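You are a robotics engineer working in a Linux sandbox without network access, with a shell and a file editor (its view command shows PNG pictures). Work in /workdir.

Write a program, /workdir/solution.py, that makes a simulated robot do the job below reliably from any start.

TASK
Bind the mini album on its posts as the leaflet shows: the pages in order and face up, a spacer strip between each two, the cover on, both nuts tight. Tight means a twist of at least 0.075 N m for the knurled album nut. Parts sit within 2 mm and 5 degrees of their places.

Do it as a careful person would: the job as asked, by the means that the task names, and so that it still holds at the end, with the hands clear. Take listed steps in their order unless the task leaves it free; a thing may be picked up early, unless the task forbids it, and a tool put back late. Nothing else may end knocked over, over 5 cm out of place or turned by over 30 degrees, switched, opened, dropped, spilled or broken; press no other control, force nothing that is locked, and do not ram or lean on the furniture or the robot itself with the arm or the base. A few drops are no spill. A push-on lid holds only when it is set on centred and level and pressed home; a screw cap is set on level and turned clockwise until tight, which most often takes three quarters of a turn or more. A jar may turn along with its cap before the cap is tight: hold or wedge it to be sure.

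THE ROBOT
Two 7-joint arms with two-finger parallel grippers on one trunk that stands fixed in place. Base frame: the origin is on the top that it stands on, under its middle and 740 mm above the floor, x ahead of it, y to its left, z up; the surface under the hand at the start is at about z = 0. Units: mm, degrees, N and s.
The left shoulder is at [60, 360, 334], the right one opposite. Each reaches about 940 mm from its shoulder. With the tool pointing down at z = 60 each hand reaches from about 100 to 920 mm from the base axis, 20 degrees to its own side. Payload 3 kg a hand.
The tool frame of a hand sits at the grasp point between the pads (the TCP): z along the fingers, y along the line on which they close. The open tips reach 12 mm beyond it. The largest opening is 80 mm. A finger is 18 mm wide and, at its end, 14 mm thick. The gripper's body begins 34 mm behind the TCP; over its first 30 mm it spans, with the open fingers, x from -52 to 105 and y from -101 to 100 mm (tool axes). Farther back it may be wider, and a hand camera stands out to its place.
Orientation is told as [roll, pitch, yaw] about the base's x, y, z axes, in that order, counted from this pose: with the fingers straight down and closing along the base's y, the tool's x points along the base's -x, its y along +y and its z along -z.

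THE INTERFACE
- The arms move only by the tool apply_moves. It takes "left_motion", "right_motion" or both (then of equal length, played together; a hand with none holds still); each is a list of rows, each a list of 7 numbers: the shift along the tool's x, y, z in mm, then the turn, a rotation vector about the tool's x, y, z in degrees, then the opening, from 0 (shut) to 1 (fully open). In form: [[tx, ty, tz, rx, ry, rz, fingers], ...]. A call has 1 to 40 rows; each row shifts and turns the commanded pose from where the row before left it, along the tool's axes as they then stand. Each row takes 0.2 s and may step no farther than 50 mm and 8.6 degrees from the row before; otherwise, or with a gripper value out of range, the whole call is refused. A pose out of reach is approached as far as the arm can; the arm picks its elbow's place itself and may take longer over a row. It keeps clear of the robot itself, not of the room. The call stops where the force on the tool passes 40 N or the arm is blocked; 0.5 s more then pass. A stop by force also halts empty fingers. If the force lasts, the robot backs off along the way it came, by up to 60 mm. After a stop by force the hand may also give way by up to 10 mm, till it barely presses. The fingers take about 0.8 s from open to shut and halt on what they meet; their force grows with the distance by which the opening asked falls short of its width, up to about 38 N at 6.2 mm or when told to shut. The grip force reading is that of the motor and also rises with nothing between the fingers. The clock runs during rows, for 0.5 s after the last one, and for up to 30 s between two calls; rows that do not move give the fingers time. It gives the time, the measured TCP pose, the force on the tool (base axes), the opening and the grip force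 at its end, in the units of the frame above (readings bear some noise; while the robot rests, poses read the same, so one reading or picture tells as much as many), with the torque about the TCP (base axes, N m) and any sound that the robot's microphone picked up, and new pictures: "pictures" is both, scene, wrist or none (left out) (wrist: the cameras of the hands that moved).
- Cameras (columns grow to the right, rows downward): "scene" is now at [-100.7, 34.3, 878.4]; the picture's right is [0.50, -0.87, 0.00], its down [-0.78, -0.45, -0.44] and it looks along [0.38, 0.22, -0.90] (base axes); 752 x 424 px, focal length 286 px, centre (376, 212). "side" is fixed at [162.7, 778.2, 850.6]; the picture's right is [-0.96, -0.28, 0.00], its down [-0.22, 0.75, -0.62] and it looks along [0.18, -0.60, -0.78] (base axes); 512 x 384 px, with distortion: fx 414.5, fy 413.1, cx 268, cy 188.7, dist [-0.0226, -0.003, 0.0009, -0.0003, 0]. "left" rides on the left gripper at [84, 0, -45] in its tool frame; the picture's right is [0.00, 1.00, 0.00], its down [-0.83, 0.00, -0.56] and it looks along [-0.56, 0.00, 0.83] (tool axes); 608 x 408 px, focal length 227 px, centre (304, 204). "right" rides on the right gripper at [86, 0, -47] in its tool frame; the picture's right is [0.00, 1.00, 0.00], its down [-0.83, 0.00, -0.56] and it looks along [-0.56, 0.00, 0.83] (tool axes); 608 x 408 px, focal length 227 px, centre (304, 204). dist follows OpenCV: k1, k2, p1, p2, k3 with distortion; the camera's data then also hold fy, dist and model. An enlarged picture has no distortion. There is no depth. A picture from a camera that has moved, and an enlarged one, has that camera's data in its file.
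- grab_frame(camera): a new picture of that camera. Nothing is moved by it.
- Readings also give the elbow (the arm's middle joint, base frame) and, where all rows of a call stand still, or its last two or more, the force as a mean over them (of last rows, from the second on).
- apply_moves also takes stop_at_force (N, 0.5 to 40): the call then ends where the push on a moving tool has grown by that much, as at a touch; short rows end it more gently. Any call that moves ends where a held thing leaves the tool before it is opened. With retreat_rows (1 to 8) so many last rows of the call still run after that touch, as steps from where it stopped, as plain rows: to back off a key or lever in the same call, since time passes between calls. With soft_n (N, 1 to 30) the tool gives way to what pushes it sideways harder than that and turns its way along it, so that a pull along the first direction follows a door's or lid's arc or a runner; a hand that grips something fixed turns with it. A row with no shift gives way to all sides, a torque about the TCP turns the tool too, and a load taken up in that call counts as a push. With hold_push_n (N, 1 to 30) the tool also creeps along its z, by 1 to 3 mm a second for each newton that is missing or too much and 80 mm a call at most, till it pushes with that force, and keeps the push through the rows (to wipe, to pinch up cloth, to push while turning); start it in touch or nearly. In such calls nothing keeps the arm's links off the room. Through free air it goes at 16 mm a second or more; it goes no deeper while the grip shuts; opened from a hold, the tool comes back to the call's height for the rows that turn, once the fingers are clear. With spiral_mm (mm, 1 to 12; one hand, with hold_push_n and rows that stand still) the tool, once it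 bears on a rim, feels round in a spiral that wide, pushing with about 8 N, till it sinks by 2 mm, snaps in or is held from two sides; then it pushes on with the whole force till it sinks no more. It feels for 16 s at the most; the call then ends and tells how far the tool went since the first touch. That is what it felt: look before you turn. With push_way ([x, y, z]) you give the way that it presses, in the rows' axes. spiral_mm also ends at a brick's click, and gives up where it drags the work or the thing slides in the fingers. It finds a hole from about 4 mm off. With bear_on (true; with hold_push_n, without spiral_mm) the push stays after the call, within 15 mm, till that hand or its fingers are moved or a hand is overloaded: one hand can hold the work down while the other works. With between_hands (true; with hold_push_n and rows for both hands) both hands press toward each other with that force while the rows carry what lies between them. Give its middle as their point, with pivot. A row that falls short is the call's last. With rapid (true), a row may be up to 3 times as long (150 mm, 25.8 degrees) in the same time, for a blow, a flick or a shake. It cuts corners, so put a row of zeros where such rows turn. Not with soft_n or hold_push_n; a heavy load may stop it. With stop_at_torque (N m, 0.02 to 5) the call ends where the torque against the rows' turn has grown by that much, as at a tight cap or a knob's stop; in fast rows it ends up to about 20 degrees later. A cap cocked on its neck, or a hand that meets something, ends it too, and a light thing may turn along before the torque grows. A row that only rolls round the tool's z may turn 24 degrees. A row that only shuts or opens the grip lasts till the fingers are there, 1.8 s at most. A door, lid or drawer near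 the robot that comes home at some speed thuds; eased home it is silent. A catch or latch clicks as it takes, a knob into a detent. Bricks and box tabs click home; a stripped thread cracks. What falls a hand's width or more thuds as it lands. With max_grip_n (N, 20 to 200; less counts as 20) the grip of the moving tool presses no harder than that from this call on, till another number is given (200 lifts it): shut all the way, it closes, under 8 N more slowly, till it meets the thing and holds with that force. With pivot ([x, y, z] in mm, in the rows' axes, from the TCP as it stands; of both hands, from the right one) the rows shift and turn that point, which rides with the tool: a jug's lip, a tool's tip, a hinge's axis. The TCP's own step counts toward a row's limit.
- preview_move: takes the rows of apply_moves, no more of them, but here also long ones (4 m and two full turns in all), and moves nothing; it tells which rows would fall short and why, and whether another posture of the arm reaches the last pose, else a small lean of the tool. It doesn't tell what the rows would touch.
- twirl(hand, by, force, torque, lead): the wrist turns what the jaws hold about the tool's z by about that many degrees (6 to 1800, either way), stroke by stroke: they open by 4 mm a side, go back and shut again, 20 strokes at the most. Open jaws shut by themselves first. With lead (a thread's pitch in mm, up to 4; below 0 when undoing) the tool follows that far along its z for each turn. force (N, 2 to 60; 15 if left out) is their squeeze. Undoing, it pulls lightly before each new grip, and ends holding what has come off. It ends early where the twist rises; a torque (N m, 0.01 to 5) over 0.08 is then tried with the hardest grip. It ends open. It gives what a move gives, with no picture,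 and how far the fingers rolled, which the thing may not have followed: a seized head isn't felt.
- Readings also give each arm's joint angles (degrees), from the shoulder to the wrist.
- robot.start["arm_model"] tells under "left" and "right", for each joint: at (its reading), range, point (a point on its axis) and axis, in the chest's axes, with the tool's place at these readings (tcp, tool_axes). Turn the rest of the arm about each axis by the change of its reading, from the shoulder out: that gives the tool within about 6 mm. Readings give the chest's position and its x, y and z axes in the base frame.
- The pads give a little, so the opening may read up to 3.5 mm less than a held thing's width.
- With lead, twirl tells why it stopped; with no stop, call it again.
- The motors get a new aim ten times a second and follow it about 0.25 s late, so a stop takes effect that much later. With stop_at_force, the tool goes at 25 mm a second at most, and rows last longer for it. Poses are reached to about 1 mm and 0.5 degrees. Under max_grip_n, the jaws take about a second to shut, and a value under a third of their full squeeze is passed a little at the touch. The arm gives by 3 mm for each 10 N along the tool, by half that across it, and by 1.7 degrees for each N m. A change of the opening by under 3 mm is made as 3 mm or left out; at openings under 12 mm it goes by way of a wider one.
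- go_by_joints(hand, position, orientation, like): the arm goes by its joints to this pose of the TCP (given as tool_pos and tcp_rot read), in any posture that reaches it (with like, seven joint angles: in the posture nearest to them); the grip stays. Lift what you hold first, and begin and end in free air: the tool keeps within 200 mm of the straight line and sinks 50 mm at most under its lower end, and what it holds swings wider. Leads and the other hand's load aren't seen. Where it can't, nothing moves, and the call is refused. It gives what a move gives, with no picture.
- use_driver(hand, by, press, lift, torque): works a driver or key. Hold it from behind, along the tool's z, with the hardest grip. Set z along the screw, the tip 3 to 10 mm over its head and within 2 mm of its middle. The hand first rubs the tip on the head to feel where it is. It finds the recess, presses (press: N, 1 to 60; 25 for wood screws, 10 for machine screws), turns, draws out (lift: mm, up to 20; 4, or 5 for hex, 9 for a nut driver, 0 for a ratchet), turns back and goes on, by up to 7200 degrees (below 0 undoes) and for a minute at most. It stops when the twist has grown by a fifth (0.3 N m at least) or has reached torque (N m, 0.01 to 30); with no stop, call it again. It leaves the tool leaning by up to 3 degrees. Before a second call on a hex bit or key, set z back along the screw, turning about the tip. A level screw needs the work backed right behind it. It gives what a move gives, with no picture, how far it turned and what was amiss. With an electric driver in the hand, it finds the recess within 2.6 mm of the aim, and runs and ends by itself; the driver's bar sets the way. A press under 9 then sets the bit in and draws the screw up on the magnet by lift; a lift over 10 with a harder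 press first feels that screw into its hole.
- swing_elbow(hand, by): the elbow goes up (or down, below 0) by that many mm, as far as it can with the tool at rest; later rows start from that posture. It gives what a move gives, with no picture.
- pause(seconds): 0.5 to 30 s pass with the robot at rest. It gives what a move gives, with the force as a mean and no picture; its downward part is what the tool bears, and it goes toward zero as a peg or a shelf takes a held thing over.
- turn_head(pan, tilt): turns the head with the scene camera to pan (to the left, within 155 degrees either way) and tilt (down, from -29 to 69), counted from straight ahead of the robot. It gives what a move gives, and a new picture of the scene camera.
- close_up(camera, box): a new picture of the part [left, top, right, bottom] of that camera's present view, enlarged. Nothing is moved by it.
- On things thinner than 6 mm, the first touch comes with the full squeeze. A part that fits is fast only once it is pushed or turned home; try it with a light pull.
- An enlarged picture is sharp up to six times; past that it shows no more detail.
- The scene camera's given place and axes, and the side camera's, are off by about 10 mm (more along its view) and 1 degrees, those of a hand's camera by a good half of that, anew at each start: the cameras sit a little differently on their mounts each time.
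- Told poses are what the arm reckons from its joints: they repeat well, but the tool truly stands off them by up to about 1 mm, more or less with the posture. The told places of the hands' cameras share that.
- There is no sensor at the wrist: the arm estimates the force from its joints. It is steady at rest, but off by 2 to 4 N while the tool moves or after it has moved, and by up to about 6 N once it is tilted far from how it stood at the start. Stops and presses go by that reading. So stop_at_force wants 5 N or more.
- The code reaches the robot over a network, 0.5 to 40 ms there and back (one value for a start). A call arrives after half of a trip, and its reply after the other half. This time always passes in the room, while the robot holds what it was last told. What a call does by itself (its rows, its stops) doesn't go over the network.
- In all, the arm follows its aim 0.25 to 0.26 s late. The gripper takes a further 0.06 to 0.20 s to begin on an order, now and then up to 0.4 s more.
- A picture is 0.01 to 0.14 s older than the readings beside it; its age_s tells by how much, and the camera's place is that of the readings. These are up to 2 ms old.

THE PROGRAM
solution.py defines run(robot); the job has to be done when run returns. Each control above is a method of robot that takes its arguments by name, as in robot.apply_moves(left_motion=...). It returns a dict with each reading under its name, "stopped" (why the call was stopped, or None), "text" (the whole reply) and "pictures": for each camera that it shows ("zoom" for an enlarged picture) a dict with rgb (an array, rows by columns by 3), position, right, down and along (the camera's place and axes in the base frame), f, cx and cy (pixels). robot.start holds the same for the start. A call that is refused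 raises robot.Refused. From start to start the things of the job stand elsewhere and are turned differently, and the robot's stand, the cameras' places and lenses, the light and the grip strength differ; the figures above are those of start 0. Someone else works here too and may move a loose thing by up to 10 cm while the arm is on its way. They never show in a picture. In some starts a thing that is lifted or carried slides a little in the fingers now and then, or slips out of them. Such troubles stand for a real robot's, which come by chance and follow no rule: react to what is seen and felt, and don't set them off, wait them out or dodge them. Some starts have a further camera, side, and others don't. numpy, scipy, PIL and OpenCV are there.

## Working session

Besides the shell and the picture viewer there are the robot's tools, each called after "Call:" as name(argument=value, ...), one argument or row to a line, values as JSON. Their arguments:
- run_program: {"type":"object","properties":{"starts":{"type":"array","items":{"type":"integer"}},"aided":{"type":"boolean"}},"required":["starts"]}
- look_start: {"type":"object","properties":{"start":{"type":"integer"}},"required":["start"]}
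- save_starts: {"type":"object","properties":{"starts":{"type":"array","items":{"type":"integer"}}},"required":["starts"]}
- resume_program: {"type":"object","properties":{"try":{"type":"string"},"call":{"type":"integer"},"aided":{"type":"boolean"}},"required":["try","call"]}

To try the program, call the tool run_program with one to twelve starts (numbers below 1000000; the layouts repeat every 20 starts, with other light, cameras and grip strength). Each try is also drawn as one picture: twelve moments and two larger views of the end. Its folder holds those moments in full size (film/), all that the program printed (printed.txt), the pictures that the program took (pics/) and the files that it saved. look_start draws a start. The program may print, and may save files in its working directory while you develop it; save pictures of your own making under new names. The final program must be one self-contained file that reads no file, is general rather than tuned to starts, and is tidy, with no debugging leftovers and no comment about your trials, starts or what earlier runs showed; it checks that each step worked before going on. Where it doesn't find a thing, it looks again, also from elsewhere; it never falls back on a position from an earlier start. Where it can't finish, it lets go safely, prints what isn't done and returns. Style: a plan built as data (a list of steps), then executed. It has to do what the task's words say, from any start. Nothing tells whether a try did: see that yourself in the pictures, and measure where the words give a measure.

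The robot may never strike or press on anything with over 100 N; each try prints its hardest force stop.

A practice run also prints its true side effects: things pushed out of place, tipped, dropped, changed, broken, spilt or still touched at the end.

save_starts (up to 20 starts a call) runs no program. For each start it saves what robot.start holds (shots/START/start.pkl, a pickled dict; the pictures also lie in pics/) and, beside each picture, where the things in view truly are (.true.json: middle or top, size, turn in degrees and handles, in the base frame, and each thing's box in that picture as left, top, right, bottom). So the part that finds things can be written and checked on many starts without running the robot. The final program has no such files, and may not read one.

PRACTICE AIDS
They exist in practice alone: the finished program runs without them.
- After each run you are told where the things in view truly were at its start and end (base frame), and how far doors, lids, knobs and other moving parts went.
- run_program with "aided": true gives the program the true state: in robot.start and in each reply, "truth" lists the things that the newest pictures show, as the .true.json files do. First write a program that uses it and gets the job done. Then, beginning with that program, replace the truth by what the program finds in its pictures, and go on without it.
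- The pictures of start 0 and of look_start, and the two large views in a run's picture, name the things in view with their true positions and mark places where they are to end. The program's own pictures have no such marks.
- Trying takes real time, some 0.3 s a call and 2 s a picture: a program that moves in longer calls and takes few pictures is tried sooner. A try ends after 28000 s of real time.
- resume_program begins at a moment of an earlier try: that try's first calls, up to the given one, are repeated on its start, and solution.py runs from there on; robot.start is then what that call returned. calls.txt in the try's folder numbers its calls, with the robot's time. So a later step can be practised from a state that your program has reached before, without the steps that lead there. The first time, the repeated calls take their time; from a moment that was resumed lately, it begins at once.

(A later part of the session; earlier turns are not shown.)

```bash
cd /workdir; sed -n 1,420p src/p3_job.py
```

```text
# --------------------------------------------------------------------------------- job

Load = namedtuple("Load", "name pose")
Pick = namedtuple("Pick", "key arm grip rest")
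LOOK_RISE = 62.0
NUT_GRIP, NUT_FOOT = 4.0, (0, 0, -NUT_HEIGHT)
# Degrees and N m. Weaker fingers slip before the first twist is reached; the last is still tight.
TWIRLS = [(360, 0.15), (720, 0.15), (720, 0.15), (720, 0.15), (360, 0.15),
          (360, 0.125), (360, 0.125), (360, 0.105), (720, 0.105), (360, 0.105)]
CALIBRATION_VIEWS = [
    ((0, 0, 70), (0, 0, 90)), ((0, 35, 60), (0, 30, 90)), ((-55, 10, 60), (0, 0, 90)),
    ((50, 10, 60), (0, 0, 90)), ((0, -15, 80), (0, -20, 90)), ((0, -30, 150), (0, 0, 90)),
    ((0, 0, 70), (0, 0, 175)), ((5, 0, 70), (0, 0, 0)), ((0, 0, 70), (0, 0, -90)),
]


def extent(name):
    """The corners of the box around a part, in its own frame."""
    plate = KINDS[name].plate
    if plate is None:
        return corners((-NUT_RADIUS, NUT_RADIUS), (-NUT_RADIUS, NUT_RADIUS), (-NUT_HEIGHT, 0))
    return corners((-plate.half_width, plate.half_width), (-HALF_LENGTH, HALF_LENGTH), (-plate.thickness, 0))


def size_of(name):
    return np.ptp(extent(name), axis=0)


def between_pads(name, pose):
    """A part's pose in the tool's axes, centred and squared as the shutting pads leave it."""
    across = pose[:3, 0] if name != "nut" else np.cross(pose[:3, 2], np.cross((0, 1, 0), pose[:3, 2]))
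    turn = np.eye(4)
    turn[:3, :3] = Rotation.from_rotvec(np.cross(across, (0, np.sign(across[1]), 0))).as_matrix()
    pose = turn @ pose
    return frame((0, -pose[1, 3], 0)) @ pose


def body_meets(hand, points):
    """Whether the gripper's body comes down on any of the points."""
    local = within(hand, points[..., None, :])
    low, high = (extreme(HAND.reshape(2, -1, 3), 1) + (0, 0, 1) for extreme in (np.min, np.max))
    return np.any(np.all(local < high, -1) & np.all(local[..., :2] > low[:, :2], -1))


def fingers_meet(hand, opening, points):
    local = within(hand, points)
    return np.any(in_finger(local, opening, 1) & (np.abs(local[:, 0]) < 11) & (local[:, 2] < TIP - 6))


class Job:
    def __init__(self, robot):
        self.robot = robot
        self.left, self.right = Arm(robot, "left"), Arm(robot, "right")
        self.overview = None
        self.board = None
        self.album = None
        self.order = None
        self.stack = []
        self.nuts_on = []
        self.known = {name: [] for name in KINDS}
        self.rests = {}
        self.bad_grips = set()

    # ---- getting about

    @property
    def floor(self):
        return self.board.height if self.board else 0.0

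    def album_top(self):
        """Points all over the top of the album: on the stack, and on the posts or their nuts."""
        if self.album is None:
            return np.zeros((0, 3))
        stack = grid(np.linspace(-1, 1, 10) * PAGE.half_width - PAGE.hole_x,
                     np.linspace(-1, 1, 20) * HALF_LENGTH, self.stack_height).reshape(-1, 3)
        caps = [circle((0, side * HOLE_Y, self.stack_height + NUT_HEIGHT + 2), NUT_RADIUS, 12) if side in self.nuts_on
                else circle((0, side * HOLE_Y, POST_HEIGHT - 2), POST_RADIUS, 4) for side in (-1, 1)]
        return placed(self.album, np.vstack([stack, np.vstack(caps)[:, :3]]))

    def clear(self, arm, way, load=None, over_album=True):
        """Whether the hand keeps off the leaflet, the board and the album, and a load from over the album."""
        if self.board is None:
            return True
        album = self.album_top()
        for start, end in zip(way, way[1:]):
            step = step_between(start, end)
            for share in np.linspace(0, 1, 7)[1:]:
                pose = nudged(start, np.r_[0, 0, 0, step[3:] * share])
                pose[:3, 3] += share * (end[:3, 3] - start[:3, 3])
                hand = placed(pose, HAND)
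                leaflet = self.board.high[0] + 12 + 0.55 * hand[:, 2]
                if np.any(hand[:, 0] > leaflet) or hand[:, 2].min() < self.floor + 16 or body_meets(pose, album):
                    return False
                if load and not over_album and self.over_album(load.name, pose @ load.pose):
                    return False
        return True

    def over_album(self, name, pose, margin=8):
        low, high = extent(name)[[0, -1]]
        local = within(self.album, placed(pose, grid(np.linspace(low[0], high[0], 4), np.linspace(low[1], high[1], 6))))
        return np.any((np.abs(local[..., 0] + PAGE.hole_x) < PAGE.half_width + margin)
                      & (np.abs(local[..., 1]) < HALF_LENGTH + margin))

    def route(self, arm, goal, before=(), after=(), load=None):
        """A way to the goal that the arm can go: up, across and down. None if there is none."""
        start = before[-1] if before else arm.pose
        height = self.floor + (66 if load else 80)
        up, over = at_least(start, height), at_least(goal, height)
        if not self.clear(arm, [over, goal, *after]):
            return None
        lane = self.board.middle[0] + 65 if self.board else 400
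        ys = up[1, 3], over[1, 3]
        hubs = [[], [np.clip(360 * arm.outward, min(ys), max(ys))], ys]
        turn = wrapped(heading(over) - heading(up))
        turns = [turn] + [turn - np.copysign(360, turn)] * int(abs(turn) > 25)
        ways = [[up, *sweep([up, *(frame((lane, y, max(up[2, 3], over[2, 3]))) for y in hub), over], by), goal]
                for by in turns for hub in hubs]
        ways = [way for way in ways if self.clear(arm, way)]
        if load:
            ways.sort(key=lambda way: not self.clear(arm, way, load, over_album=False))
        for way in ways:
            fine, possible = arm.preview([*before, *way, *after])
            if fine or not possible:
                return way if fine else None
        return None

    def travel(self, arm, goal):
        """Goes to the goal with an empty hand, if it can. Tells whether it got there."""
        self.make_room(arm)
        way = self.route(arm, goal)
        return way is not None and not arm.follow(way)

    def make_room(self, arm):
        """Parks the other arm, and sees to it that this one starts from a good posture."""
        self.park(self.right if arm is self.left else self.left)
        if arm is self.left and arm.twisted:
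            self.park(arm)
        elif arm is self.right and (arm.twisted or arm.parked):
            self.get_ready(arm)

    def get_ready(self, arm):
        """Brings the hand to where the upper arm stands upright, and untwists the arm there."""
        ready = tool_frame((410, -110 * arm.outward, 280), (0, 0, -45 * arm.outward))
        if not arm.parked:
            arm.follow(self.route(arm, ready) or [at_least(arm.pose, self.floor + 170)])
            if arm.twisted:
                arm.raise_elbow()
        if arm.parked or arm.twisted:
            arm.go_by_joints(ready)

    def park(self, arm):
        if arm.parked:
            return
        if arm.twisted or arm.pose[2, 3] < 330:
            self.get_ready(arm)
        goal = tool_frame((330, 620 * arm.outward, 300), (0, 0, 45 * arm.outward))
        if not arm.go_by_joints(goal):
            way = self.route(arm, goal)
            if way is None or arm.follow(way):
                raise Unfinished(f"the {arm.side} arm finds no way out of the work area")
        arm.parked = True

    # ---- preparing

    def withdraw_hands(self):
        for arm in (self.left, self.right):
            high = at_least(arm.pose, 350)
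            arm.follow([frame((-30, 0, 0)) @ high, frame((min(0, 420 - high[0, 3]), 0, 0)) @ high])
        self.park(self.left)

    def survey(self):
        for y in (120, -50, 280):
            if self.travel(self.right, tool_frame((380, y, 300), (0, 25, 0))):
                self.overview = self.right.look()
                board = Board(self.overview)
                if board.found:
                    self.board = board
                    self.remember(self.overview, KINDS)
                    debug(f"  board {board.low} {board.high}")  #D
                    if any(self.known[name] for name in PAGE_COLOURS):
                        return
        raise Unfinished("the craft board with the parts was not found")

    def read_leaflet(self):
        x, y = self.board.middle
        for back, aside, height, pitch in ((30, 0, 280, -45), (0, -70, 270, -45), (50, 60, 250, -50), (0, 0, 330, -38)):
            if self.travel(self.right, tool_frame((x + back, min(y + aside, 230), height), (0, pitch, 0))):
                self.order = leaflet_order(self.right.look(), self.board)
                if self.order:
                    print("The leaflet's order:", ", ".join(self.order))
                    return
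        raise Unfinished("the leaflet could not be read")

    def calibrate(self, side):
        """Finds how a hand camera sits, by looking at one page from several sides."""
        arm = getattr(self, side)
        handy = np.array([370, 330 if arm is self.left else -20])
        pages = sorted((name for name in PAGE_COLOURS if self.known[name]),
                       key=lambda name: np.linalg.norm(self.known[name][0][:2, 3] - handy))
        self.make_room(arm)
        for name in (pages[:1] + pages)[:4]:
            views, poses = [], []
            page = self.where(name)
            spot = frame(page[:3, 3])
            for offset, rpy in CALIBRATION_VIEWS:
                if self.travel(arm, spot @ tool_frame(offset, rpy)):
                    view = arm.look(placed(page, extent(name)), margin=12)
                    pose = self.sight(view, name, spot[:3, 3], (spot[2, 3] - self.floor,))
                    if pose is not None:
                        views.append(view)
                        poses.append(pose)
            self.known[name] = poses[-1:]
            if len(views) >= 4:
                mount, miss, doubt = solve_mount(views, poses)
                if miss < 1.2 and doubt < 1:
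                    arm.mount = mount
                    if arm is self.right:
                        self.overview.mount = mount
                        self.board = Board(self.overview)
                        self.remember(self.overview, KINDS)
                    return
        raise Unfinished(f"the {side} hand's camera could not be calibrated")

    def find_album(self):
        """The back has the cover's paper; its posts tell it from the cover."""
        for _ in range(2):
            for back in sorted(self.known["cover"], key=lambda pose: hole_contrast(self.overview, COVER, pose)):
                back = turned_toward(levelled(back), np.eye(4))
                views = self.album_views(back @ frame((COVER.hole_x, 0, 0)))
                if len(views) < 2:
                    continue
                starts = [raised(back, rise) for rise in (0, -5, 5, -10, -15)]
                back = levelled(best_fit(views, [plate_outline(COVER, holes=False)], starts,
                                         (8, 8, 8, 0.5, 0.5, 4), (6, 4, 2, 1, 0.6)).pose)
                starts = [back @ frame(rpy=(0, 0, yaw)) @ frame((COVER.hole_x, y, 0))
                          for y in (0, -4, 4, -8, 8) for yaw in (0, 180)]
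                posts = best_fit(views, [posts_outline(0)], starts, (3, 4, 0.01, 0.01, 0.01, 3), (3, 2, 1, 0.6), 0.8)
                debug(f"  back {show(back)} posts {show(posts.pose)} s {posts.support:.2f}")  #D
                debug_draw("album", views, [(posts_outline(0), posts.pose), (plate_outline(COVER, False), back)])  #D
                if posts.support > 0.6:
                    self.album = posts.pose
                    self.board.height = back[2, 3] - BACK_THICKNESS
                    self.known["cover"] = [pose for pose in self.known["cover"] if not self.bound("cover", pose)]
                    self.note_rests()
                    return
            self.known["cover"] = []
            self.where("cover")
        raise Unfinished("the album back with its posts was not found")

    def note_rests(self):
        """Where the parts lie at first, others can be laid down later."""
        risers = [frame((*pose[:2, 3], self.floor + RISER_HEIGHT), (0, 0, heading(turned_toward(pose, self.album))))
                  for name in PAGE_COLOURS + ["cover"] for pose in self.known[name]]
        self.rests = {name: risers for name in KINDS}
        self.rests["nut"] = [frame((*pose[:2, 3], self.floor)) for pose in self.known["nut"] + risers]

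    # ---- keeping track of the loose parts

    def bound(self, name, pose):
        """Whether what was seen at this pose is the album's back or a nut that is on its post."""
        if self.album is None:
            return False
        x, y, z = within(self.album, pose[:3, 3])
        if name == "nut":
            return z > self.stack_height and any(np.hypot(x, y - side * HOLE_Y) < 12 for side in self.nuts_on)
        return name == "cover" and not self.stack and abs(x + COVER.hole_x) < 8 and abs(y) < 12

    def sightings(self, view, name, around=None, heights=(10,)):
        found = []
        for height in heights:
            top = TopView(view, self.floor + height, self.board, around)
            found += top.sightings(name, 8 if name in ("spacer", "nut") else 4)
        found.sort(key=lambda sighting: -sighting.support)
        poses = []
        for sighting in found:
            if not self.bound(name, sighting.pose) and not any(near(sighting.pose, pose, 20) for pose in poses):
                poses.append(sighting.pose)
        return poses if name in ("spacer", "nut", "cover") else poses[:1]

    def remember(self, view, names, heights=(10,)):
        for name in names:
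            found = self.sightings(view, name, heights=heights)
            if found:
                self.known[name] = found
            debug(f"  seen {name}: " + " | ".join(show(pose) for pose in found))  #D

    def sight(self, view, name, around, heights=(10,)):
        """The pose of the part of that kind that a picture shows nearest to a place."""
        found = self.sightings(view, name, around, heights)
        return min(found, key=lambda pose: np.linalg.norm(pose[:3, 3] - around), default=None)

    def forget(self, name, pose):
        self.known[name] = [other for other in self.known[name] if not near(other, pose, 25)]

    def where(self, name):
        """Where a loose part of that kind was last seen. Looks for one if none is known."""
        x, y = self.board.middle
        lookouts = [(self.right, 30, -50, 300), (self.left, 50, 270, 300), (self.right, 30, -260, 300),
                    (self.right, 60, -50, 190), (self.right, 60, -250, 190), (self.left, 70, 130, 190),
                    (self.left, 70, 300, 190), (self.right, -40, -130, 230), (self.left, 0, 400, 260)]
        for arm, ahead, aside, height in lookouts:
            if self.known[name]:
                break
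            if self.travel(arm, tool_frame((x + ahead, y + aside, height), (0, 25, 0))):
                self.remember(arm.look(), [name], heights=(10, 35))
        if not self.known[name]:
            raise Unfinished(f"no loose {name} was found")
        return self.known[name][0]

    # ---- picking up and putting down

    def grips(self, name, pose, direct, view):
        """Named poses of the hand in the part's frame, the most convenient first."""
        width, _, thickness = size_of(name)
        leans = (0,) if direct else (0, 15, 30, -10, 42)
        if name == "nut":
            upright = tool_frame((0, 0, 2 * NUT_GRIP), (0, 0, 0))
            options = [(abs(yaw - 90) / 90 + abs(lean) / 12, (lean, yaw),
                        frame((0, 0, -NUT_GRIP), (0, lean, yaw - heading(pose))) @ upright)
                       for lean, yaw in product(leans, (90, 135, 45, 0, 180, -45, -90, -135))]
        else:
            depth = 1.5 if direct else 3.0
            offsets = (0, -9, 9, -43, 43) if name == "spacer" else (0, -15, 15, -28, 28)
            offsets += () if direct else (-50, 50)
            options = [(abs(offset) / 30 + abs(lean) / 12 + abs(wrapped(heading(pose) + yaw - 45)) / 400,
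                        (lean, offset, yaw), tool_frame((0, offset, TIP - thickness - depth), (0, lean, yaw)))
                       for lean, offset, yaw in product(leans, offsets, (90, -90))]
        album = self.album_top()
        options = [option for option in options if not fingers_meet(pose @ option[2], width + 14, album)]
        if view is not None:
            grey = board_grey(view, self.board)
            beside = np.linspace(width / 2 + 3, width / 2 + 21, 8)
            prints = grid(np.linspace(-10, 10, 9), np.r_[-beside, beside], TIP - 2)

            def crowding(grip):
                points = placed(pose @ grip, prints)
                return stands_out(*tones(view.colours(points), grey))[view.shows(points)].sum() / prints[..., 0].size
            options = [(cost + 8 * crowding(grip), label, grip) for cost, label, grip in options]
        return [option[1:] for option in sorted(options, key=lambda option: option[0])]

    def free_rests(self, name):
        taken = [pose for poses in self.known.values() for pose in poses]
        room = 50 if name == "nut" else 60
        return [rest for rest in self.rests[name] if not any(near(rest, pose, room) for pose in taken)]

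    def choose(self, name, pose, target, verdicts, view):
        """An arm and a grip with which the part gets to its target, or else to a free rest.

        What is found out about each grip is kept in verdicts.
        """
        rests = sorted(self.free_rests(name), key=lambda rest: np.linalg.norm(rest[:2, 3] - (350, 0)))[:2]
        for arm, direct in ((self.right, True), (self.left, False), (self.right, False)):
            for label, grip in self.grips(name, pose, direct, view):
                key, load = (arm.side, direct, label), Load(name, np.linalg.inv(grip))
                if key not in verdicts:
                    yaws = (0, 180, -20, 160) if name == "spacer" else (0, -25, 25, 180)
                    goals = target(load) if direct else [rest @ frame((0, 0, size_of(name)[2]), (0, 0, yaw)) @ grip
                                                         for rest in rests for yaw in yaws]
                    goal = self.reachable_goal(arm, pose @ grip, load, goals)
                    verdicts[key] = None if goal is None else Pick(key, arm, grip, None if direct else goal @ load.pose)
                if verdicts[key]:
                    debug(f"  choice {key} {arm.reply[arm.side + '_joint angles']}")  #D
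                    return verdicts[key]
        return None

    def reachable_goal(self, arm, hand, load, goals):
        """The first of the goals to which the arm can carry what it grips at that pose."""
        above, goals = raised(hand, LOOK_RISE), [goal for goal in goals if arm.might_reach(goal)]
        if not (goals and arm.might_reach(hand) and arm.might_reach(above)):
            return None
        self.make_room(arm)
        way = self.route(arm, above, after=[hand])
        return next((goal for goal in goals if way and self.route(arm, goal, before=[*way, hand], load=load)), None)

    def fetch(self, name, target):
        """Ends with the part in the right hand, held so that it can go to its target."""
        for _ in range(4):
            pick = self.pick_up(name, target)
            if pick.rest is None:
                return
            self.put_down(pick.arm, pick.rest)
        raise Mishap("no good grip was found")

    def approach(self, name, target):
        """Brings a hand over the part. Gives the grip chosen, the part's pose and the picture of it."""
        pose, verdicts = self.where(name), dict.fromkeys(self.bad_grips)
        pick = self.choose(name, pose, target, verdicts, None)
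        for number in range(6):
            if pick is None:
                self.forget(name, pose)
                self.bad_grips.clear()
                raise Mishap(f"the {name} lies out of reach")
            arm, before, hand = pick.arm, pick, pose @ pick.grip
            arm.opening = FULL_OPENING
            if not self.travel(arm, raised(hand, LOOK_RISE)):
                self.bad_grips.add(pick.key)
                raise Mishap("the way to it was blocked")
            seen, view = self.look_at(arm, name, pose)
            stayed, pose = near(seen, pose, 20, 15), seen
            if not stayed:
                verdicts = {}
            elif not arm.preview([raised(pose @ pick.grip, rise) for rise in (45, 20, 0)])[0]:
                debug(f"  no way down {arm.reply[arm.side + '_joint angles']}")  #D
                verdicts[pick.key] = None
            elif number:
                return pick, pose, view
            pick = self.choose(name, pose, target, verdicts, view)
            if pick is before and near(arm.pose, raised(hand, LOOK_RISE), 10):
                return pick, pose, view
        raise Mishap(f"no hand got over the {name}")

    def look_at(self, arm, name, pose):
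        """Finds the part again from close by. Gives its pose and the picture."""
        view = arm.look(placed(pose, extent(name)), margin=12)
        seen = self.sight(view, name, pose[:3, 3], (pose[2, 3] - self.floor,))
        if seen is None:
            view = arm.look()
            seen = self.sight(view, name, pose[:3, 3], (10, 30))
```

```bash
cd /workdir; sed -n 420,889p src/p3_job.py
```

```text
            seen = self.sight(view, name, pose[:3, 3], (10, 30))
        self.forget(name, pose)
        if seen is None:
            raise Mishap(f"the {name} is not where it was")
        seen = turned_toward(seen, pose) if name == "spacer" else seen
        debug(f"  look {name} {show(seen)}" + truth_of(name, seen))  #D
        self.forget(name, seen)
        self.known[name].insert(0, seen)
        return seen, view

    def pick_up(self, name, target):
        pick, pose, view = self.approach(name, target)
        arm, (width, _, thickness) = pick.arm, size_of(name)
        arm.opening = width + 14
        arm.follow([raised(pose @ pick.grip, 45), raised(pose @ pick.grip, 20)], 25)
        close = arm.look(placed(pose, extent(name)))
        if name == "nut":
            above_board = pose[2, 3] - thickness - self.floor
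            start = along_ray(view, pose, -above_board) if abs(above_board) < 4 else pose
            pose, share = fit([close], nut_outline, start, (3, 3, 3, 0.5, 0.5, 0.01), (2, 1, 0.6, 0.4))
        else:
            pose, _ = best_fit([view, close], outlines_of(name), [pose], (3, 3, 4, 3, 3, 3), (3, 2, 1, 0.6))
            share = max(support([close], outline, pose) for outline in outlines_of(name))
        debug(f"  close {name} {show(pose)} s {share:.2f}" + truth_of(name, pose))  #D
        debug_draw("pick_" + name, [view, close], [(outlines_of(name)[0], pose)])  #D
        if share < 0.5:
            arm.rise(LOOK_RISE - 20)
            raise Mishap(f"the {name} has moved")
        hand = (levelled(pose) if tilt(pose) < 2.5 else pose) @ pick.grip
        arm.settle(raised(hand, 13), 0.5 if name == "nut" else 1.0, 1.0)
        flat = name != "nut" and pose[2, 3] - thickness < self.floor + 2.5
        arm.descend(raised(hand, -1.5 * flat))
        overlap = -within(pose, placed(arm.pose, (0, 0, TIP)))[2]
        if overlap > (5 if name == "nut" else 1.5):
            arm.jaws(0)
        debug(f"  grip overlap {overlap:.1f} width {arm.width} hand {show(arm.pose)}")  #D
        if abs(arm.width - width + 1) > 3.5:
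            arm.jaws(width + 14)
            arm.rise(LOOK_RISE)
            self.bad_grips.add(pick.key)
            raise Mishap(f"the fingers did not get hold of the {name}")
        self.forget(name, pose)
        self.bad_grips.clear()
        arm.load = Load(name, between_pads(name, np.linalg.inv(arm.pose) @ pose))
        self.carry(arm, [raised(arm.pose, 25)], 10)
        return pick

    def carry(self, arm, way, pace=25):
        stopped = arm.follow(way, pace)
        self.check_load(arm)
        if stopped:
            raise Mishap("the move ended early: " + stopped)

    def carry_to(self, arm, goal, via=(), pace=25):
        """Carries the load to the goal, by way of the given poses if the arm can."""
        for first, *after in ([*via, goal], [goal]):
            way = self.route(arm, first, after=after, load=arm.load)
            if way:
                return self.carry(arm, way + after, pace)
        raise Mishap("there is no way with this grip")

    def check_load(self, arm):
        if "left the tool" in (arm.reply["stopped"] or "") or arm.width < size_of(arm.load.name)[0] - 6:
            self.lost(arm)

    def lost(self, arm):
        name, last = arm.load.name, arm.pose @ arm.load.pose
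        debug(f"  LOST {name} at {show(last)} t {arm.reply['time']}")  #D
        arm.load = None
        arm.jaws(FULL_OPENING)
        self.look_for_fallen(arm, name, last)
        raise Slip(f"the {name} slipped out of the fingers")

    def look_for_fallen(self, arm, name, last):
        """Looks for a part below the place where it was last held."""
        arm.follow([at_least(arm.pose, self.floor + 90)])
        for back, rpy in product((0, 50), ((0, 25, 0), (0, 10, 0), (0, 10, 90), (0, 25, -90))):
            spot = tool_frame((*last[:2, 3], self.floor + 170), rpy) @ frame((-40 + back, 0, 0))
            if self.travel(arm, spot):
                view = arm.look()
                pose = self.sight(view, name, last[:3, 3], (6, 20, 40))
                debug_draw("lost_" + name, [view], [] if pose is None else [(outlines_of(name)[0], pose)])  #D
                debug("  fell to " + ("?" if pose is None else show(pose)) + truth_of(name, last))  #D
                if pose is not None:
                    self.forget(name, pose)
                    self.known[name].insert(0, pose)
                return

    def measure_load(self, arm, enough=0.7):
        """Finds how the part sits in the fingers."""
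        name, expected = arm.load.name, arm.pose @ arm.load.pose
        points = placed(expected, extent(name))
        views = [arm.look(points)]
        if name == "nut":
            views[0].finger_margin = -0.5
        else:
            far = points[np.argsort(within(arm.pose, points)[:, 0])[:4]]
            views.append(arm.look(np.vstack([far, far + 0.35 * (expected[:3, 3] - far.mean(0))])))
        slides = sorted(product((0, -7, 7, -15, 15), (0, -2.5, 2.5), (0, -6, 6, -14, 14)),
                        key=lambda slide: np.abs(slide) @ (1, 2, 1))
        starts = [arm.pose @ frame((x, 0, TIP - 3 + z), (0, pitch, 0)) @ frame((0, 0, 3 - TIP)) @ arm.load.pose
                  for x, z, pitch in slides]
        slack = (5, 5, 3, 8, 8, 5)
        rough = best_fit(views, outlines_of(name), starts, slack, (4, 2, 1, 0.6, 0.4))
        pose, share = max(rough, best_fit(views, outlines_of(name), [rough.pose], slack, (2.5, 1.5, 1, 0.6, 0.4)),
                          key=lambda result: result.support)
        debug(f"  held {name} s {share:.2f} change {step_between(expected, pose).round(2)} at {show(pose)}" + truth_of(name, pose))  #D
        debug_draw("held_" + name, views, [(outlines_of(name)[0], pose)])  #D
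        if share < enough:
            arm.follow([arm.pose])
            self.check_load(arm)
            raise Mishap(f"the {name} can't be made out in the fingers")
        arm.load = Load(name, np.linalg.inv(arm.pose) @ pose)
        return pose

    def put_down(self, arm, place):
        """Lays the load down at that pose, or lower, unless something else lies there."""
        name = arm.load.name
        self.carry_to(arm, raised(place @ np.linalg.inv(arm.load.pose), 25))
        try:
            self.measure_load(arm)
        except Mishap:
            if arm.load is None:
                raise
        goal = raised(place @ np.linalg.inv(arm.load.pose), 12)
        if not (arm.preview([goal, raised(goal, -12)])[0] and self.clear(arm, [arm.pose, goal, raised(goal, -12)])):
            goal = raised(arm.pose, -10)
        self.carry(arm, [goal], 10)
        lowest = placed(arm.pose @ arm.load.pose, extent(name))[:, 2].min()
        arm.lower(lowest - self.floor + 2, 6)
        pose = arm.pose @ arm.load.pose
        if placed(pose, extent(name))[:, 2].min() > self.floor + RISER_HEIGHT + 2.5:
            self.carry(arm, [raised(arm.pose, 20)], 10)
            raise Mishap("the place to lay it down is taken")
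        self.let_go(arm)
        self.known[name].insert(0, levelled(pose))

    def let_go(self, arm):
        name, arm.load = arm.load.name, None
        arm.rise(0.6)
        arm.jaws(size_of(name)[0] + 10)
        arm.follow([raised(arm.pose, 15), at_least(raised(arm.pose, 15), self.floor + 80)], 15)
        arm.opening = FULL_OPENING

    def set_aside(self, arm):
        """Frees a hand that still holds something."""
        if arm.load is None:
            return
        name = arm.load.name
        arm.follow([at_least(arm.pose, self.floor + 76)], 10)
        for rest in sorted(self.free_rests(name), key=lambda rest: np.linalg.norm(rest[:3, 3] - arm.pose[:3, 3])):
            place = turned_toward(rest, arm.pose @ arm.load.pose) @ frame((0, 0, size_of(name)[2]))
            with suppress(Mishap):
                self.put_down(arm, place)
            if arm.load is None:
                return
        arm.lower(arm.pose[2, 3] - self.floor - TIP, 6)
        self.let_go(arm)

    def persist(self, attempt, times=10):
        for _ in range(times):
            try:
                return attempt()
            except Mishap as mishap:
                print("  Trying again:", mishap)
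                for arm in (self.left, self.right):
                    self.set_aside(arm)
        raise Unfinished("it went wrong too often")

    # ---- threading the parts

    @property
    def stack_height(self):
        return sum(size_of(name)[2] for name in self.stack)

    def seat(self, name):
        plate = KINDS[name].plate
        return self.album @ frame((-plate.hole_x, 0, self.stack_height + plate.thickness))

    def album_views(self, album):
        """Two pictures along the posts, from either side of their line."""
        arm, views = self.right, []
        arm.opening = FULL_OPENING
        album = turned_toward(album, np.eye(4))
        points = placed(album, np.vstack([corners((-46, 9), (-HALF_LENGTH, HALF_LENGTH), (self.stack_height,)),
                                          corners((0,), (-HOLE_Y, HOLE_Y), (POST_HEIGHT,))]))
        for x in (-30, 32):
            for y in (0, -20, -40):
                if self.travel(arm, album @ tool_frame((x, y, POST_HEIGHT + 38), (0, 0, 90))):
                    views.append(arm.look(points, margin=8))
                    break
        return views

    def measure_posts(self, views, height):
        posts = fit(views, posts_outline(height), self.album, (0.7, 0.7, 0.01, 0.01, 0.01, 0.7), (2, 1.2, 0.7, 0.5))
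        debug(f"  posts {show(posts.pose)} s {posts.support:.2f}" + truth_of("back", posts.pose))  #D
        if posts.support > 0.45:
            self.album = posts.pose

    def bind(self, name):
        self.persist(lambda: self.try_to_bind(name))
        self.stack.append(name)

    def bind_page(self, number):
        self.bind(self.order[number])

    def try_to_bind(self, name):
        def seated_hand(load):
            seat = self.seat(name)
            seats = [seat, seat @ frame(rpy=(0, 0, 180))] if name == "spacer" else [seat]
            hands = [seat @ np.linalg.inv(load.pose) for seat in seats]
            return [raised(hand, 2) for hand in hands if abs(wrapped(heading(hand) - 90)) < 90]

        self.fetch(name, seated_hand)
        try:
            self.thread(name)
        except Slip:
            if self.top_part(name) is None:
                raise
            self.known[name] = [pose for pose in self.known[name] if not near(pose, self.seat(name), 40)]
        self.check_seated(name)

    def thread(self, name):
        arm, thickness = self.right, size_of(name)[2]
        seat = self.seat(name)
        if name == "spacer" and abs(wrapped(heading(seat @ np.linalg.inv(arm.load.pose)) - 90)) > 90:
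            seat = seat @ frame(rpy=(0, 0, 180))
        travel = POST_HEIGHT - self.stack_height
        holes = corners([KINDS[name].plate.hole_x], (-HOLE_Y, HOLE_Y), [-thickness])

        def hand_at(gap):
            return raised(seat, travel + gap) @ np.linalg.inv(arm.load.pose)

        aside = np.clip(within(self.album, (arm.pose @ arm.load.pose)[:3, 3])[1], -115, 115)
        beside_posts = [frame(self.album[:3, :3] @ (-15, y, 0)) @ hand_at(9) for y in (aside, 0)]
        self.carry_to(arm, hand_at(9), via=beside_posts)
        for _ in range(3):
            self.measure_load(arm)
            if tilt(hand_at(0)) > 8 or not arm.preview([hand_at(6), hand_at(3 - travel)])[0]:
                raise Mishap(f"the {name} has shifted too far in the fingers")
            arm.settle(hand_at(7), 0.8, 0.5)
            for gap in (4, 1.5, -2, -5):
                if arm.descend(hand_at(gap)) > 2:
                    break
                debug(f"  gap {gap} off {step_between(hand_at(gap), arm.pose).round(2)}")  #D
            self.check_load(arm)
            pose = self.measure_load(arm, enough=0.55)
            ends = within(self.album, placed(pose, holes))
            debug(f"  engaged {ends.round(1).tolist()} F {arm.reply['right_force']}")  #D
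            if ends[:, 2].max() < POST_HEIGHT - 3 and np.hypot(ends[:, 0], np.abs(ends[:, 1]) - HOLE_Y).max() < 2.5:
                break
            self.carry(arm, [raised(arm.pose, 14)], 6)
        else:
            raise Mishap(f"the {name}'s holes did not find the posts")
        for radius in (0.7, 1.3, None):
            gap = arm.descend(hand_at(-travel - 1.5)) - 1.5
            debug(f"  lowered gap {gap:.1f} F {arm.reply['right_force']}")  #D
            if gap < 2.5 + TRINKET_HEIGHT * (name == "spacer") or radius is None or arm.width < size_of(name)[0] - 6:
                break
            arm.wiggle(radius)
            debug(f"  wiggled {show(arm.pose)} {arm.reply['text'].split('head pan')[-1]!r}")  #D
        self.let_go(arm)

    def top_part(self, name):
        """How far that part hangs above its seat and how it tilts, or None if it isn't on the posts."""
        plate, views = KINDS[name].plate, self.album_views(self.album)
        seat, spine = self.seat(name), frame((plate.hole_x, 0, 0))
        starts = [seat @ spine @ frame((0, 0, rise), (0, -droop, 0)) @ np.linalg.inv(spine)
                  for rise, droop in ((0, 0), (4, 0), (5, 6), (10, 12), (18, 15), (26, 15), (12, 0), (30, 0))]
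        outline = plate_outline(plate, holes=False)
        pose, share = best_fit(views, [outline], starts, (1, 1, 3, 3, 3, 1), (3, 2, 1, 0.6), 0.8)
        x, y, hang = within(seat @ spine, (pose @ spine)[:3, 3])
        debug(f"  top {name} s {share:.2f} off {np.round([x, y, hang], 2)} tilt {tilt(pose):.1f}" + truth_of(name, pose))  #D
        debug_draw("top_" + name, views, [(outline, pose), (posts_outline(self.stack_height + plate.thickness), self.album)])  #D
        if share < 0.55 or np.hypot(x, y) > 3.5 or not -2 < hang < POST_HEIGHT - self.stack_height - 2:
            return None
        self.measure_posts(views, self.stack_height + plate.thickness + max(0, hang))
        return hang, tilt(pose)

    def check_seated(self, name):
        """Makes sure that the part lies on the stack, pressing it down if it hangs.

        What little gap is left after that, the nuts will close.
        """
        for leeway in (1.8, 1.8, 3.0, 3.0):
            top = self.top_part(name)
            if top and top[0] < leeway and top[1] < 2 * leeway:
                return
            self.press_spine()
        raise Unfinished(f"the {name} does not lie flat on the stack")

    def press_spine(self):
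        arm = self.right
        arm.opening = 0
        for y in (0, -15):
            if self.travel(arm, turned_toward(self.album @ frame((6, 0, 0)), np.eye(4))
                           @ tool_frame((0, y, POST_HEIGHT + TIP + 3), (0, 0, 90))):
                arm.lower(POST_HEIGHT + 3 - self.stack_height, 9)
                arm.follow([at_least(arm.pose, self.floor + 80)], 15)
                return

    # ---- the nuts

    def nut_at(self, side, height):
        """The pose of a nut on a post, with its underside at that height above the back."""
        return frame(placed(self.album, (0, side * HOLE_Y, height + NUT_HEIGHT)))

    def hand_on_nut(self, side, height, yaw):
        return self.nut_at(side, height) @ tool_frame((0, 0, NUT_GRIP), (0, 0, yaw))

    def screw_on(self, side):
        self.persist(lambda: self.turn_tight(side, self.set_nut_on(side), POST_HEIGHT - 1))
        self.nuts_on.append(side)

    def retighten(self, side):
        """Tightening one nut can ease the other."""
        if QUICK: return  #D
        arm = self.right
        arm.opening = 2 * NUT_RADIUS + 12
        self.make_room(arm)
        yaw = self.twirling_yaw(side)
        if not self.travel(arm, self.hand_on_nut(side, self.stack_height + 15, yaw)):
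            raise Unfinished("the way to the nut was blocked")
        arm.descend(self.hand_on_nut(side, self.stack_height, yaw))
        arm.settle(self.hand_on_nut(side, self.stack_height, yaw), 0.5, 0.5)
        self.turn_tight(side, yaw, self.stack_height)

    def twirling_yaw(self, side):
        """A heading of the hand over a post that leaves the wrist room for its strokes."""
        for yaw in (90, 135, 160):
            strokes = [self.hand_on_nut(side, self.stack_height, yaw + by) for by in (0, -50, 0, 30)]
            above = self.hand_on_nut(side, POST_HEIGHT + 8, yaw)
            if self.route(self.right, above, after=strokes, load=self.right.load):
                return yaw
        return 135

    def set_nut_on(self, side):
        """Sets a nut level on the tip of a post. Gives the hand's heading."""
        arm = self.right
        self.fetch("nut", lambda load: [self.hand_on_nut(side, POST_HEIGHT, yaw) for yaw in (90, 135)])
        yaw = self.twirling_yaw(side)
        self.carry_to(arm, self.hand_on_nut(side, POST_HEIGHT + 8, yaw), pace=10)

        def hand_at(gap):
            nut = self.nut_at(side, POST_HEIGHT + gap)
            hand = self.hand_on_nut(side, POST_HEIGHT + gap, yaw)
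            return frame(placed(nut, NUT_FOOT) - placed(hand @ arm.load.pose, NUT_FOOT)) @ hand

        for gaps in ((7, 4), (1.5,)):
            self.measure_load(arm)
            x, y, z = arm.load.pose[:3, 3]
            if tilt(arm.load.pose) > 3.5 or np.hypot(x, y) > 1.5 or z > NUT_GRIP + 4:
                raise Mishap("the nut has shifted in the fingers")
            for gap in gaps:
                self.carry(arm, [hand_at(gap)], 5)
        arm.settle(hand_at(1.5))
        arm.descend(hand_at(-3.5), 6)
        debug(f"  nut down {show(arm.pose @ arm.load.pose)} post {self.nut_at(side, POST_HEIGHT)[:3, 3].round(1)}")  #D
        self.check_load(arm)
        return yaw

    def twirl(self, by, twist):
        """Turns the nut in the right hand. Tells whether the twist rose, and how far the fingers rolled."""
        arm = self.right
        stopped = arm.note(self.robot.twirl(hand=arm.side, by=by, force=15, torque=twist,
                                            lead=float(np.copysign(THREAD_PITCH, by))))
        arm.opening, arm.load = arm.width, None
        debug(f"  twirl {show(arm.pose)} w {arm.width} {arm.reply['text'].split('head pan')[-1]!r} T {arm.reply['right_ft_torque']}")  #D
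        return "rose" in (stopped or ""), arm.reply["fingers rolled"]

    def nut_height(self, side, expected):
        """How high the nut's underside stands above the back, or None if it isn't on its post."""
        arm = self.right
        for rise in (0, 20):
            if rise:
                arm.rise(rise)
            view = arm.look(placed(self.nut_at(side, expected), extent("nut")))
            view.finger_margin = 1.0
            starts = [self.nut_at(side, expected + off) for off in (0, 2, -2, 4)]
            pose, share = best_fit([view], [nut_outline], starts, (1, 1, 3, 4, 4, 1), (2.5, 1.5, 1, 0.6, 0.4), 0.75)
            x, y, z = within(self.album, placed(pose, NUT_FOOT))
            debug(f"  nut s {share:.2f} {x:.1f} {y:.1f} {z:.1f} tilt {tilt(pose):.1f} expected {expected:.1f} stack {self.stack_height}" + truth_of("nut", pose))  #D
            debug_draw("nut", [view], [(nut_outline, pose)])  #D
            if share > 0.5 and np.hypot(x, y - side * HOLE_Y) < 3:
                return z
        return None

    def turn_tight(self, side, yaw, height):
        """Runs the nut down its post till it bears on the cover and a further twirl can't turn it."""
        arm, jams = self.right, 0
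        for by, twist in TWIRLS:
            rose, rolled = self.twirl(by, twist)
            height = self.nut_height(side, max(self.stack_height, height - THREAD_PITCH * rolled / 360))
            if height is None:
                self.look_for_fallen(arm, "nut", self.nut_at(side, self.stack_height))
                raise Mishap("the nut did not take the thread")
            if QUICK: rose, rolled, height = True, 0, self.stack_height  #D
            stalled, down = rose and rolled < 45, height < self.stack_height + 3
            if stalled and down:
                arm.rise(30)
                return
            arm.settle(self.hand_on_nut(side, height, yaw), 0.5, 0.5)
            jams = jams + 1 if stalled else 0
            if jams == 2:
                break
        if down:
            arm.rise(30)
            raise Unfinished("the nut does not come tight")
        self.take_nut_off()
        raise Mishap("the nut does not run down its post")

    def take_nut_off(self):
        arm = self.right
        for _ in range(6):
            self.twirl(-720, 0.15)
            if arm.width < 2 * NUT_RADIUS + 1:
                arm.opening, arm.load = 0, Load("nut", np.linalg.inv(tool_frame((0, 0, NUT_GRIP), (0, 0, 0))))
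                return self.carry(arm, [raised(arm.pose, 12)], 5)
        arm.rise(30)
        raise Unfinished("the nut is jammed on its post")

    def clear_hands(self):
        for arm in (self.left, self.right):
            self.set_aside(arm)
            self.park(arm)


Step = namedtuple("Step", "what action arguments")


def build_plan():
    plan = [
        Step("draw the hands back", Job.withdraw_hands, ()),
        Step("find the board and the parts", Job.survey, ()),
        Step("read the leaflet", Job.read_leaflet, ()),
        Step("calibrate the right camera", Job.calibrate, ("right",)),
        Step("calibrate the left camera", Job.calibrate, ("left",)),
        Step("find the posts", Job.find_album, ()),
    ]
    for number in range(len(PAGE_COLOURS)):
        if number:
            plan.append(Step(f"put on spacer {number}", Job.bind, ("spacer",)))
        plan.append(Step(f"put on page {number + 1}", Job.bind_page, (number,)))
    return plan + [
        Step("put on the cover", Job.bind, ("cover",)),
        Step("screw the first nut tight", Job.screw_on, (-1,)),
        Step("screw the second nut tight", Job.screw_on, (1,)),
        Step("make sure the first nut is still tight", Job.retighten, (-1,)),
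        Step("clear the hands", Job.clear_hands, ()),
    ]


def run(robot):
    if debug_start(robot): return  #D
    job, plan = Job(robot), build_plan()
    for number, step in enumerate(plan):
        if debug_checkpoint(job, number): continue  #D
        print(f"Step {number + 1}: {step.what}")
        debug(f"  t {job.right.reply['time']:.0f} {job.left.reply['time']:.0f}")  #D
        try:
            step.action(job, *step.arguments)
        except (Unfinished, Mishap, robot.Refused) as trouble:
            print("Stopped:", trouble)
            print("Not done:", "; ".join(step.what for step in plan[number:]))
            try:
                job.clear_hands()
            except (Unfinished, Mishap, robot.Refused) as trouble:
                print("The hands could not be cleared:", trouble)
            return
    print("The album is bound.")
```

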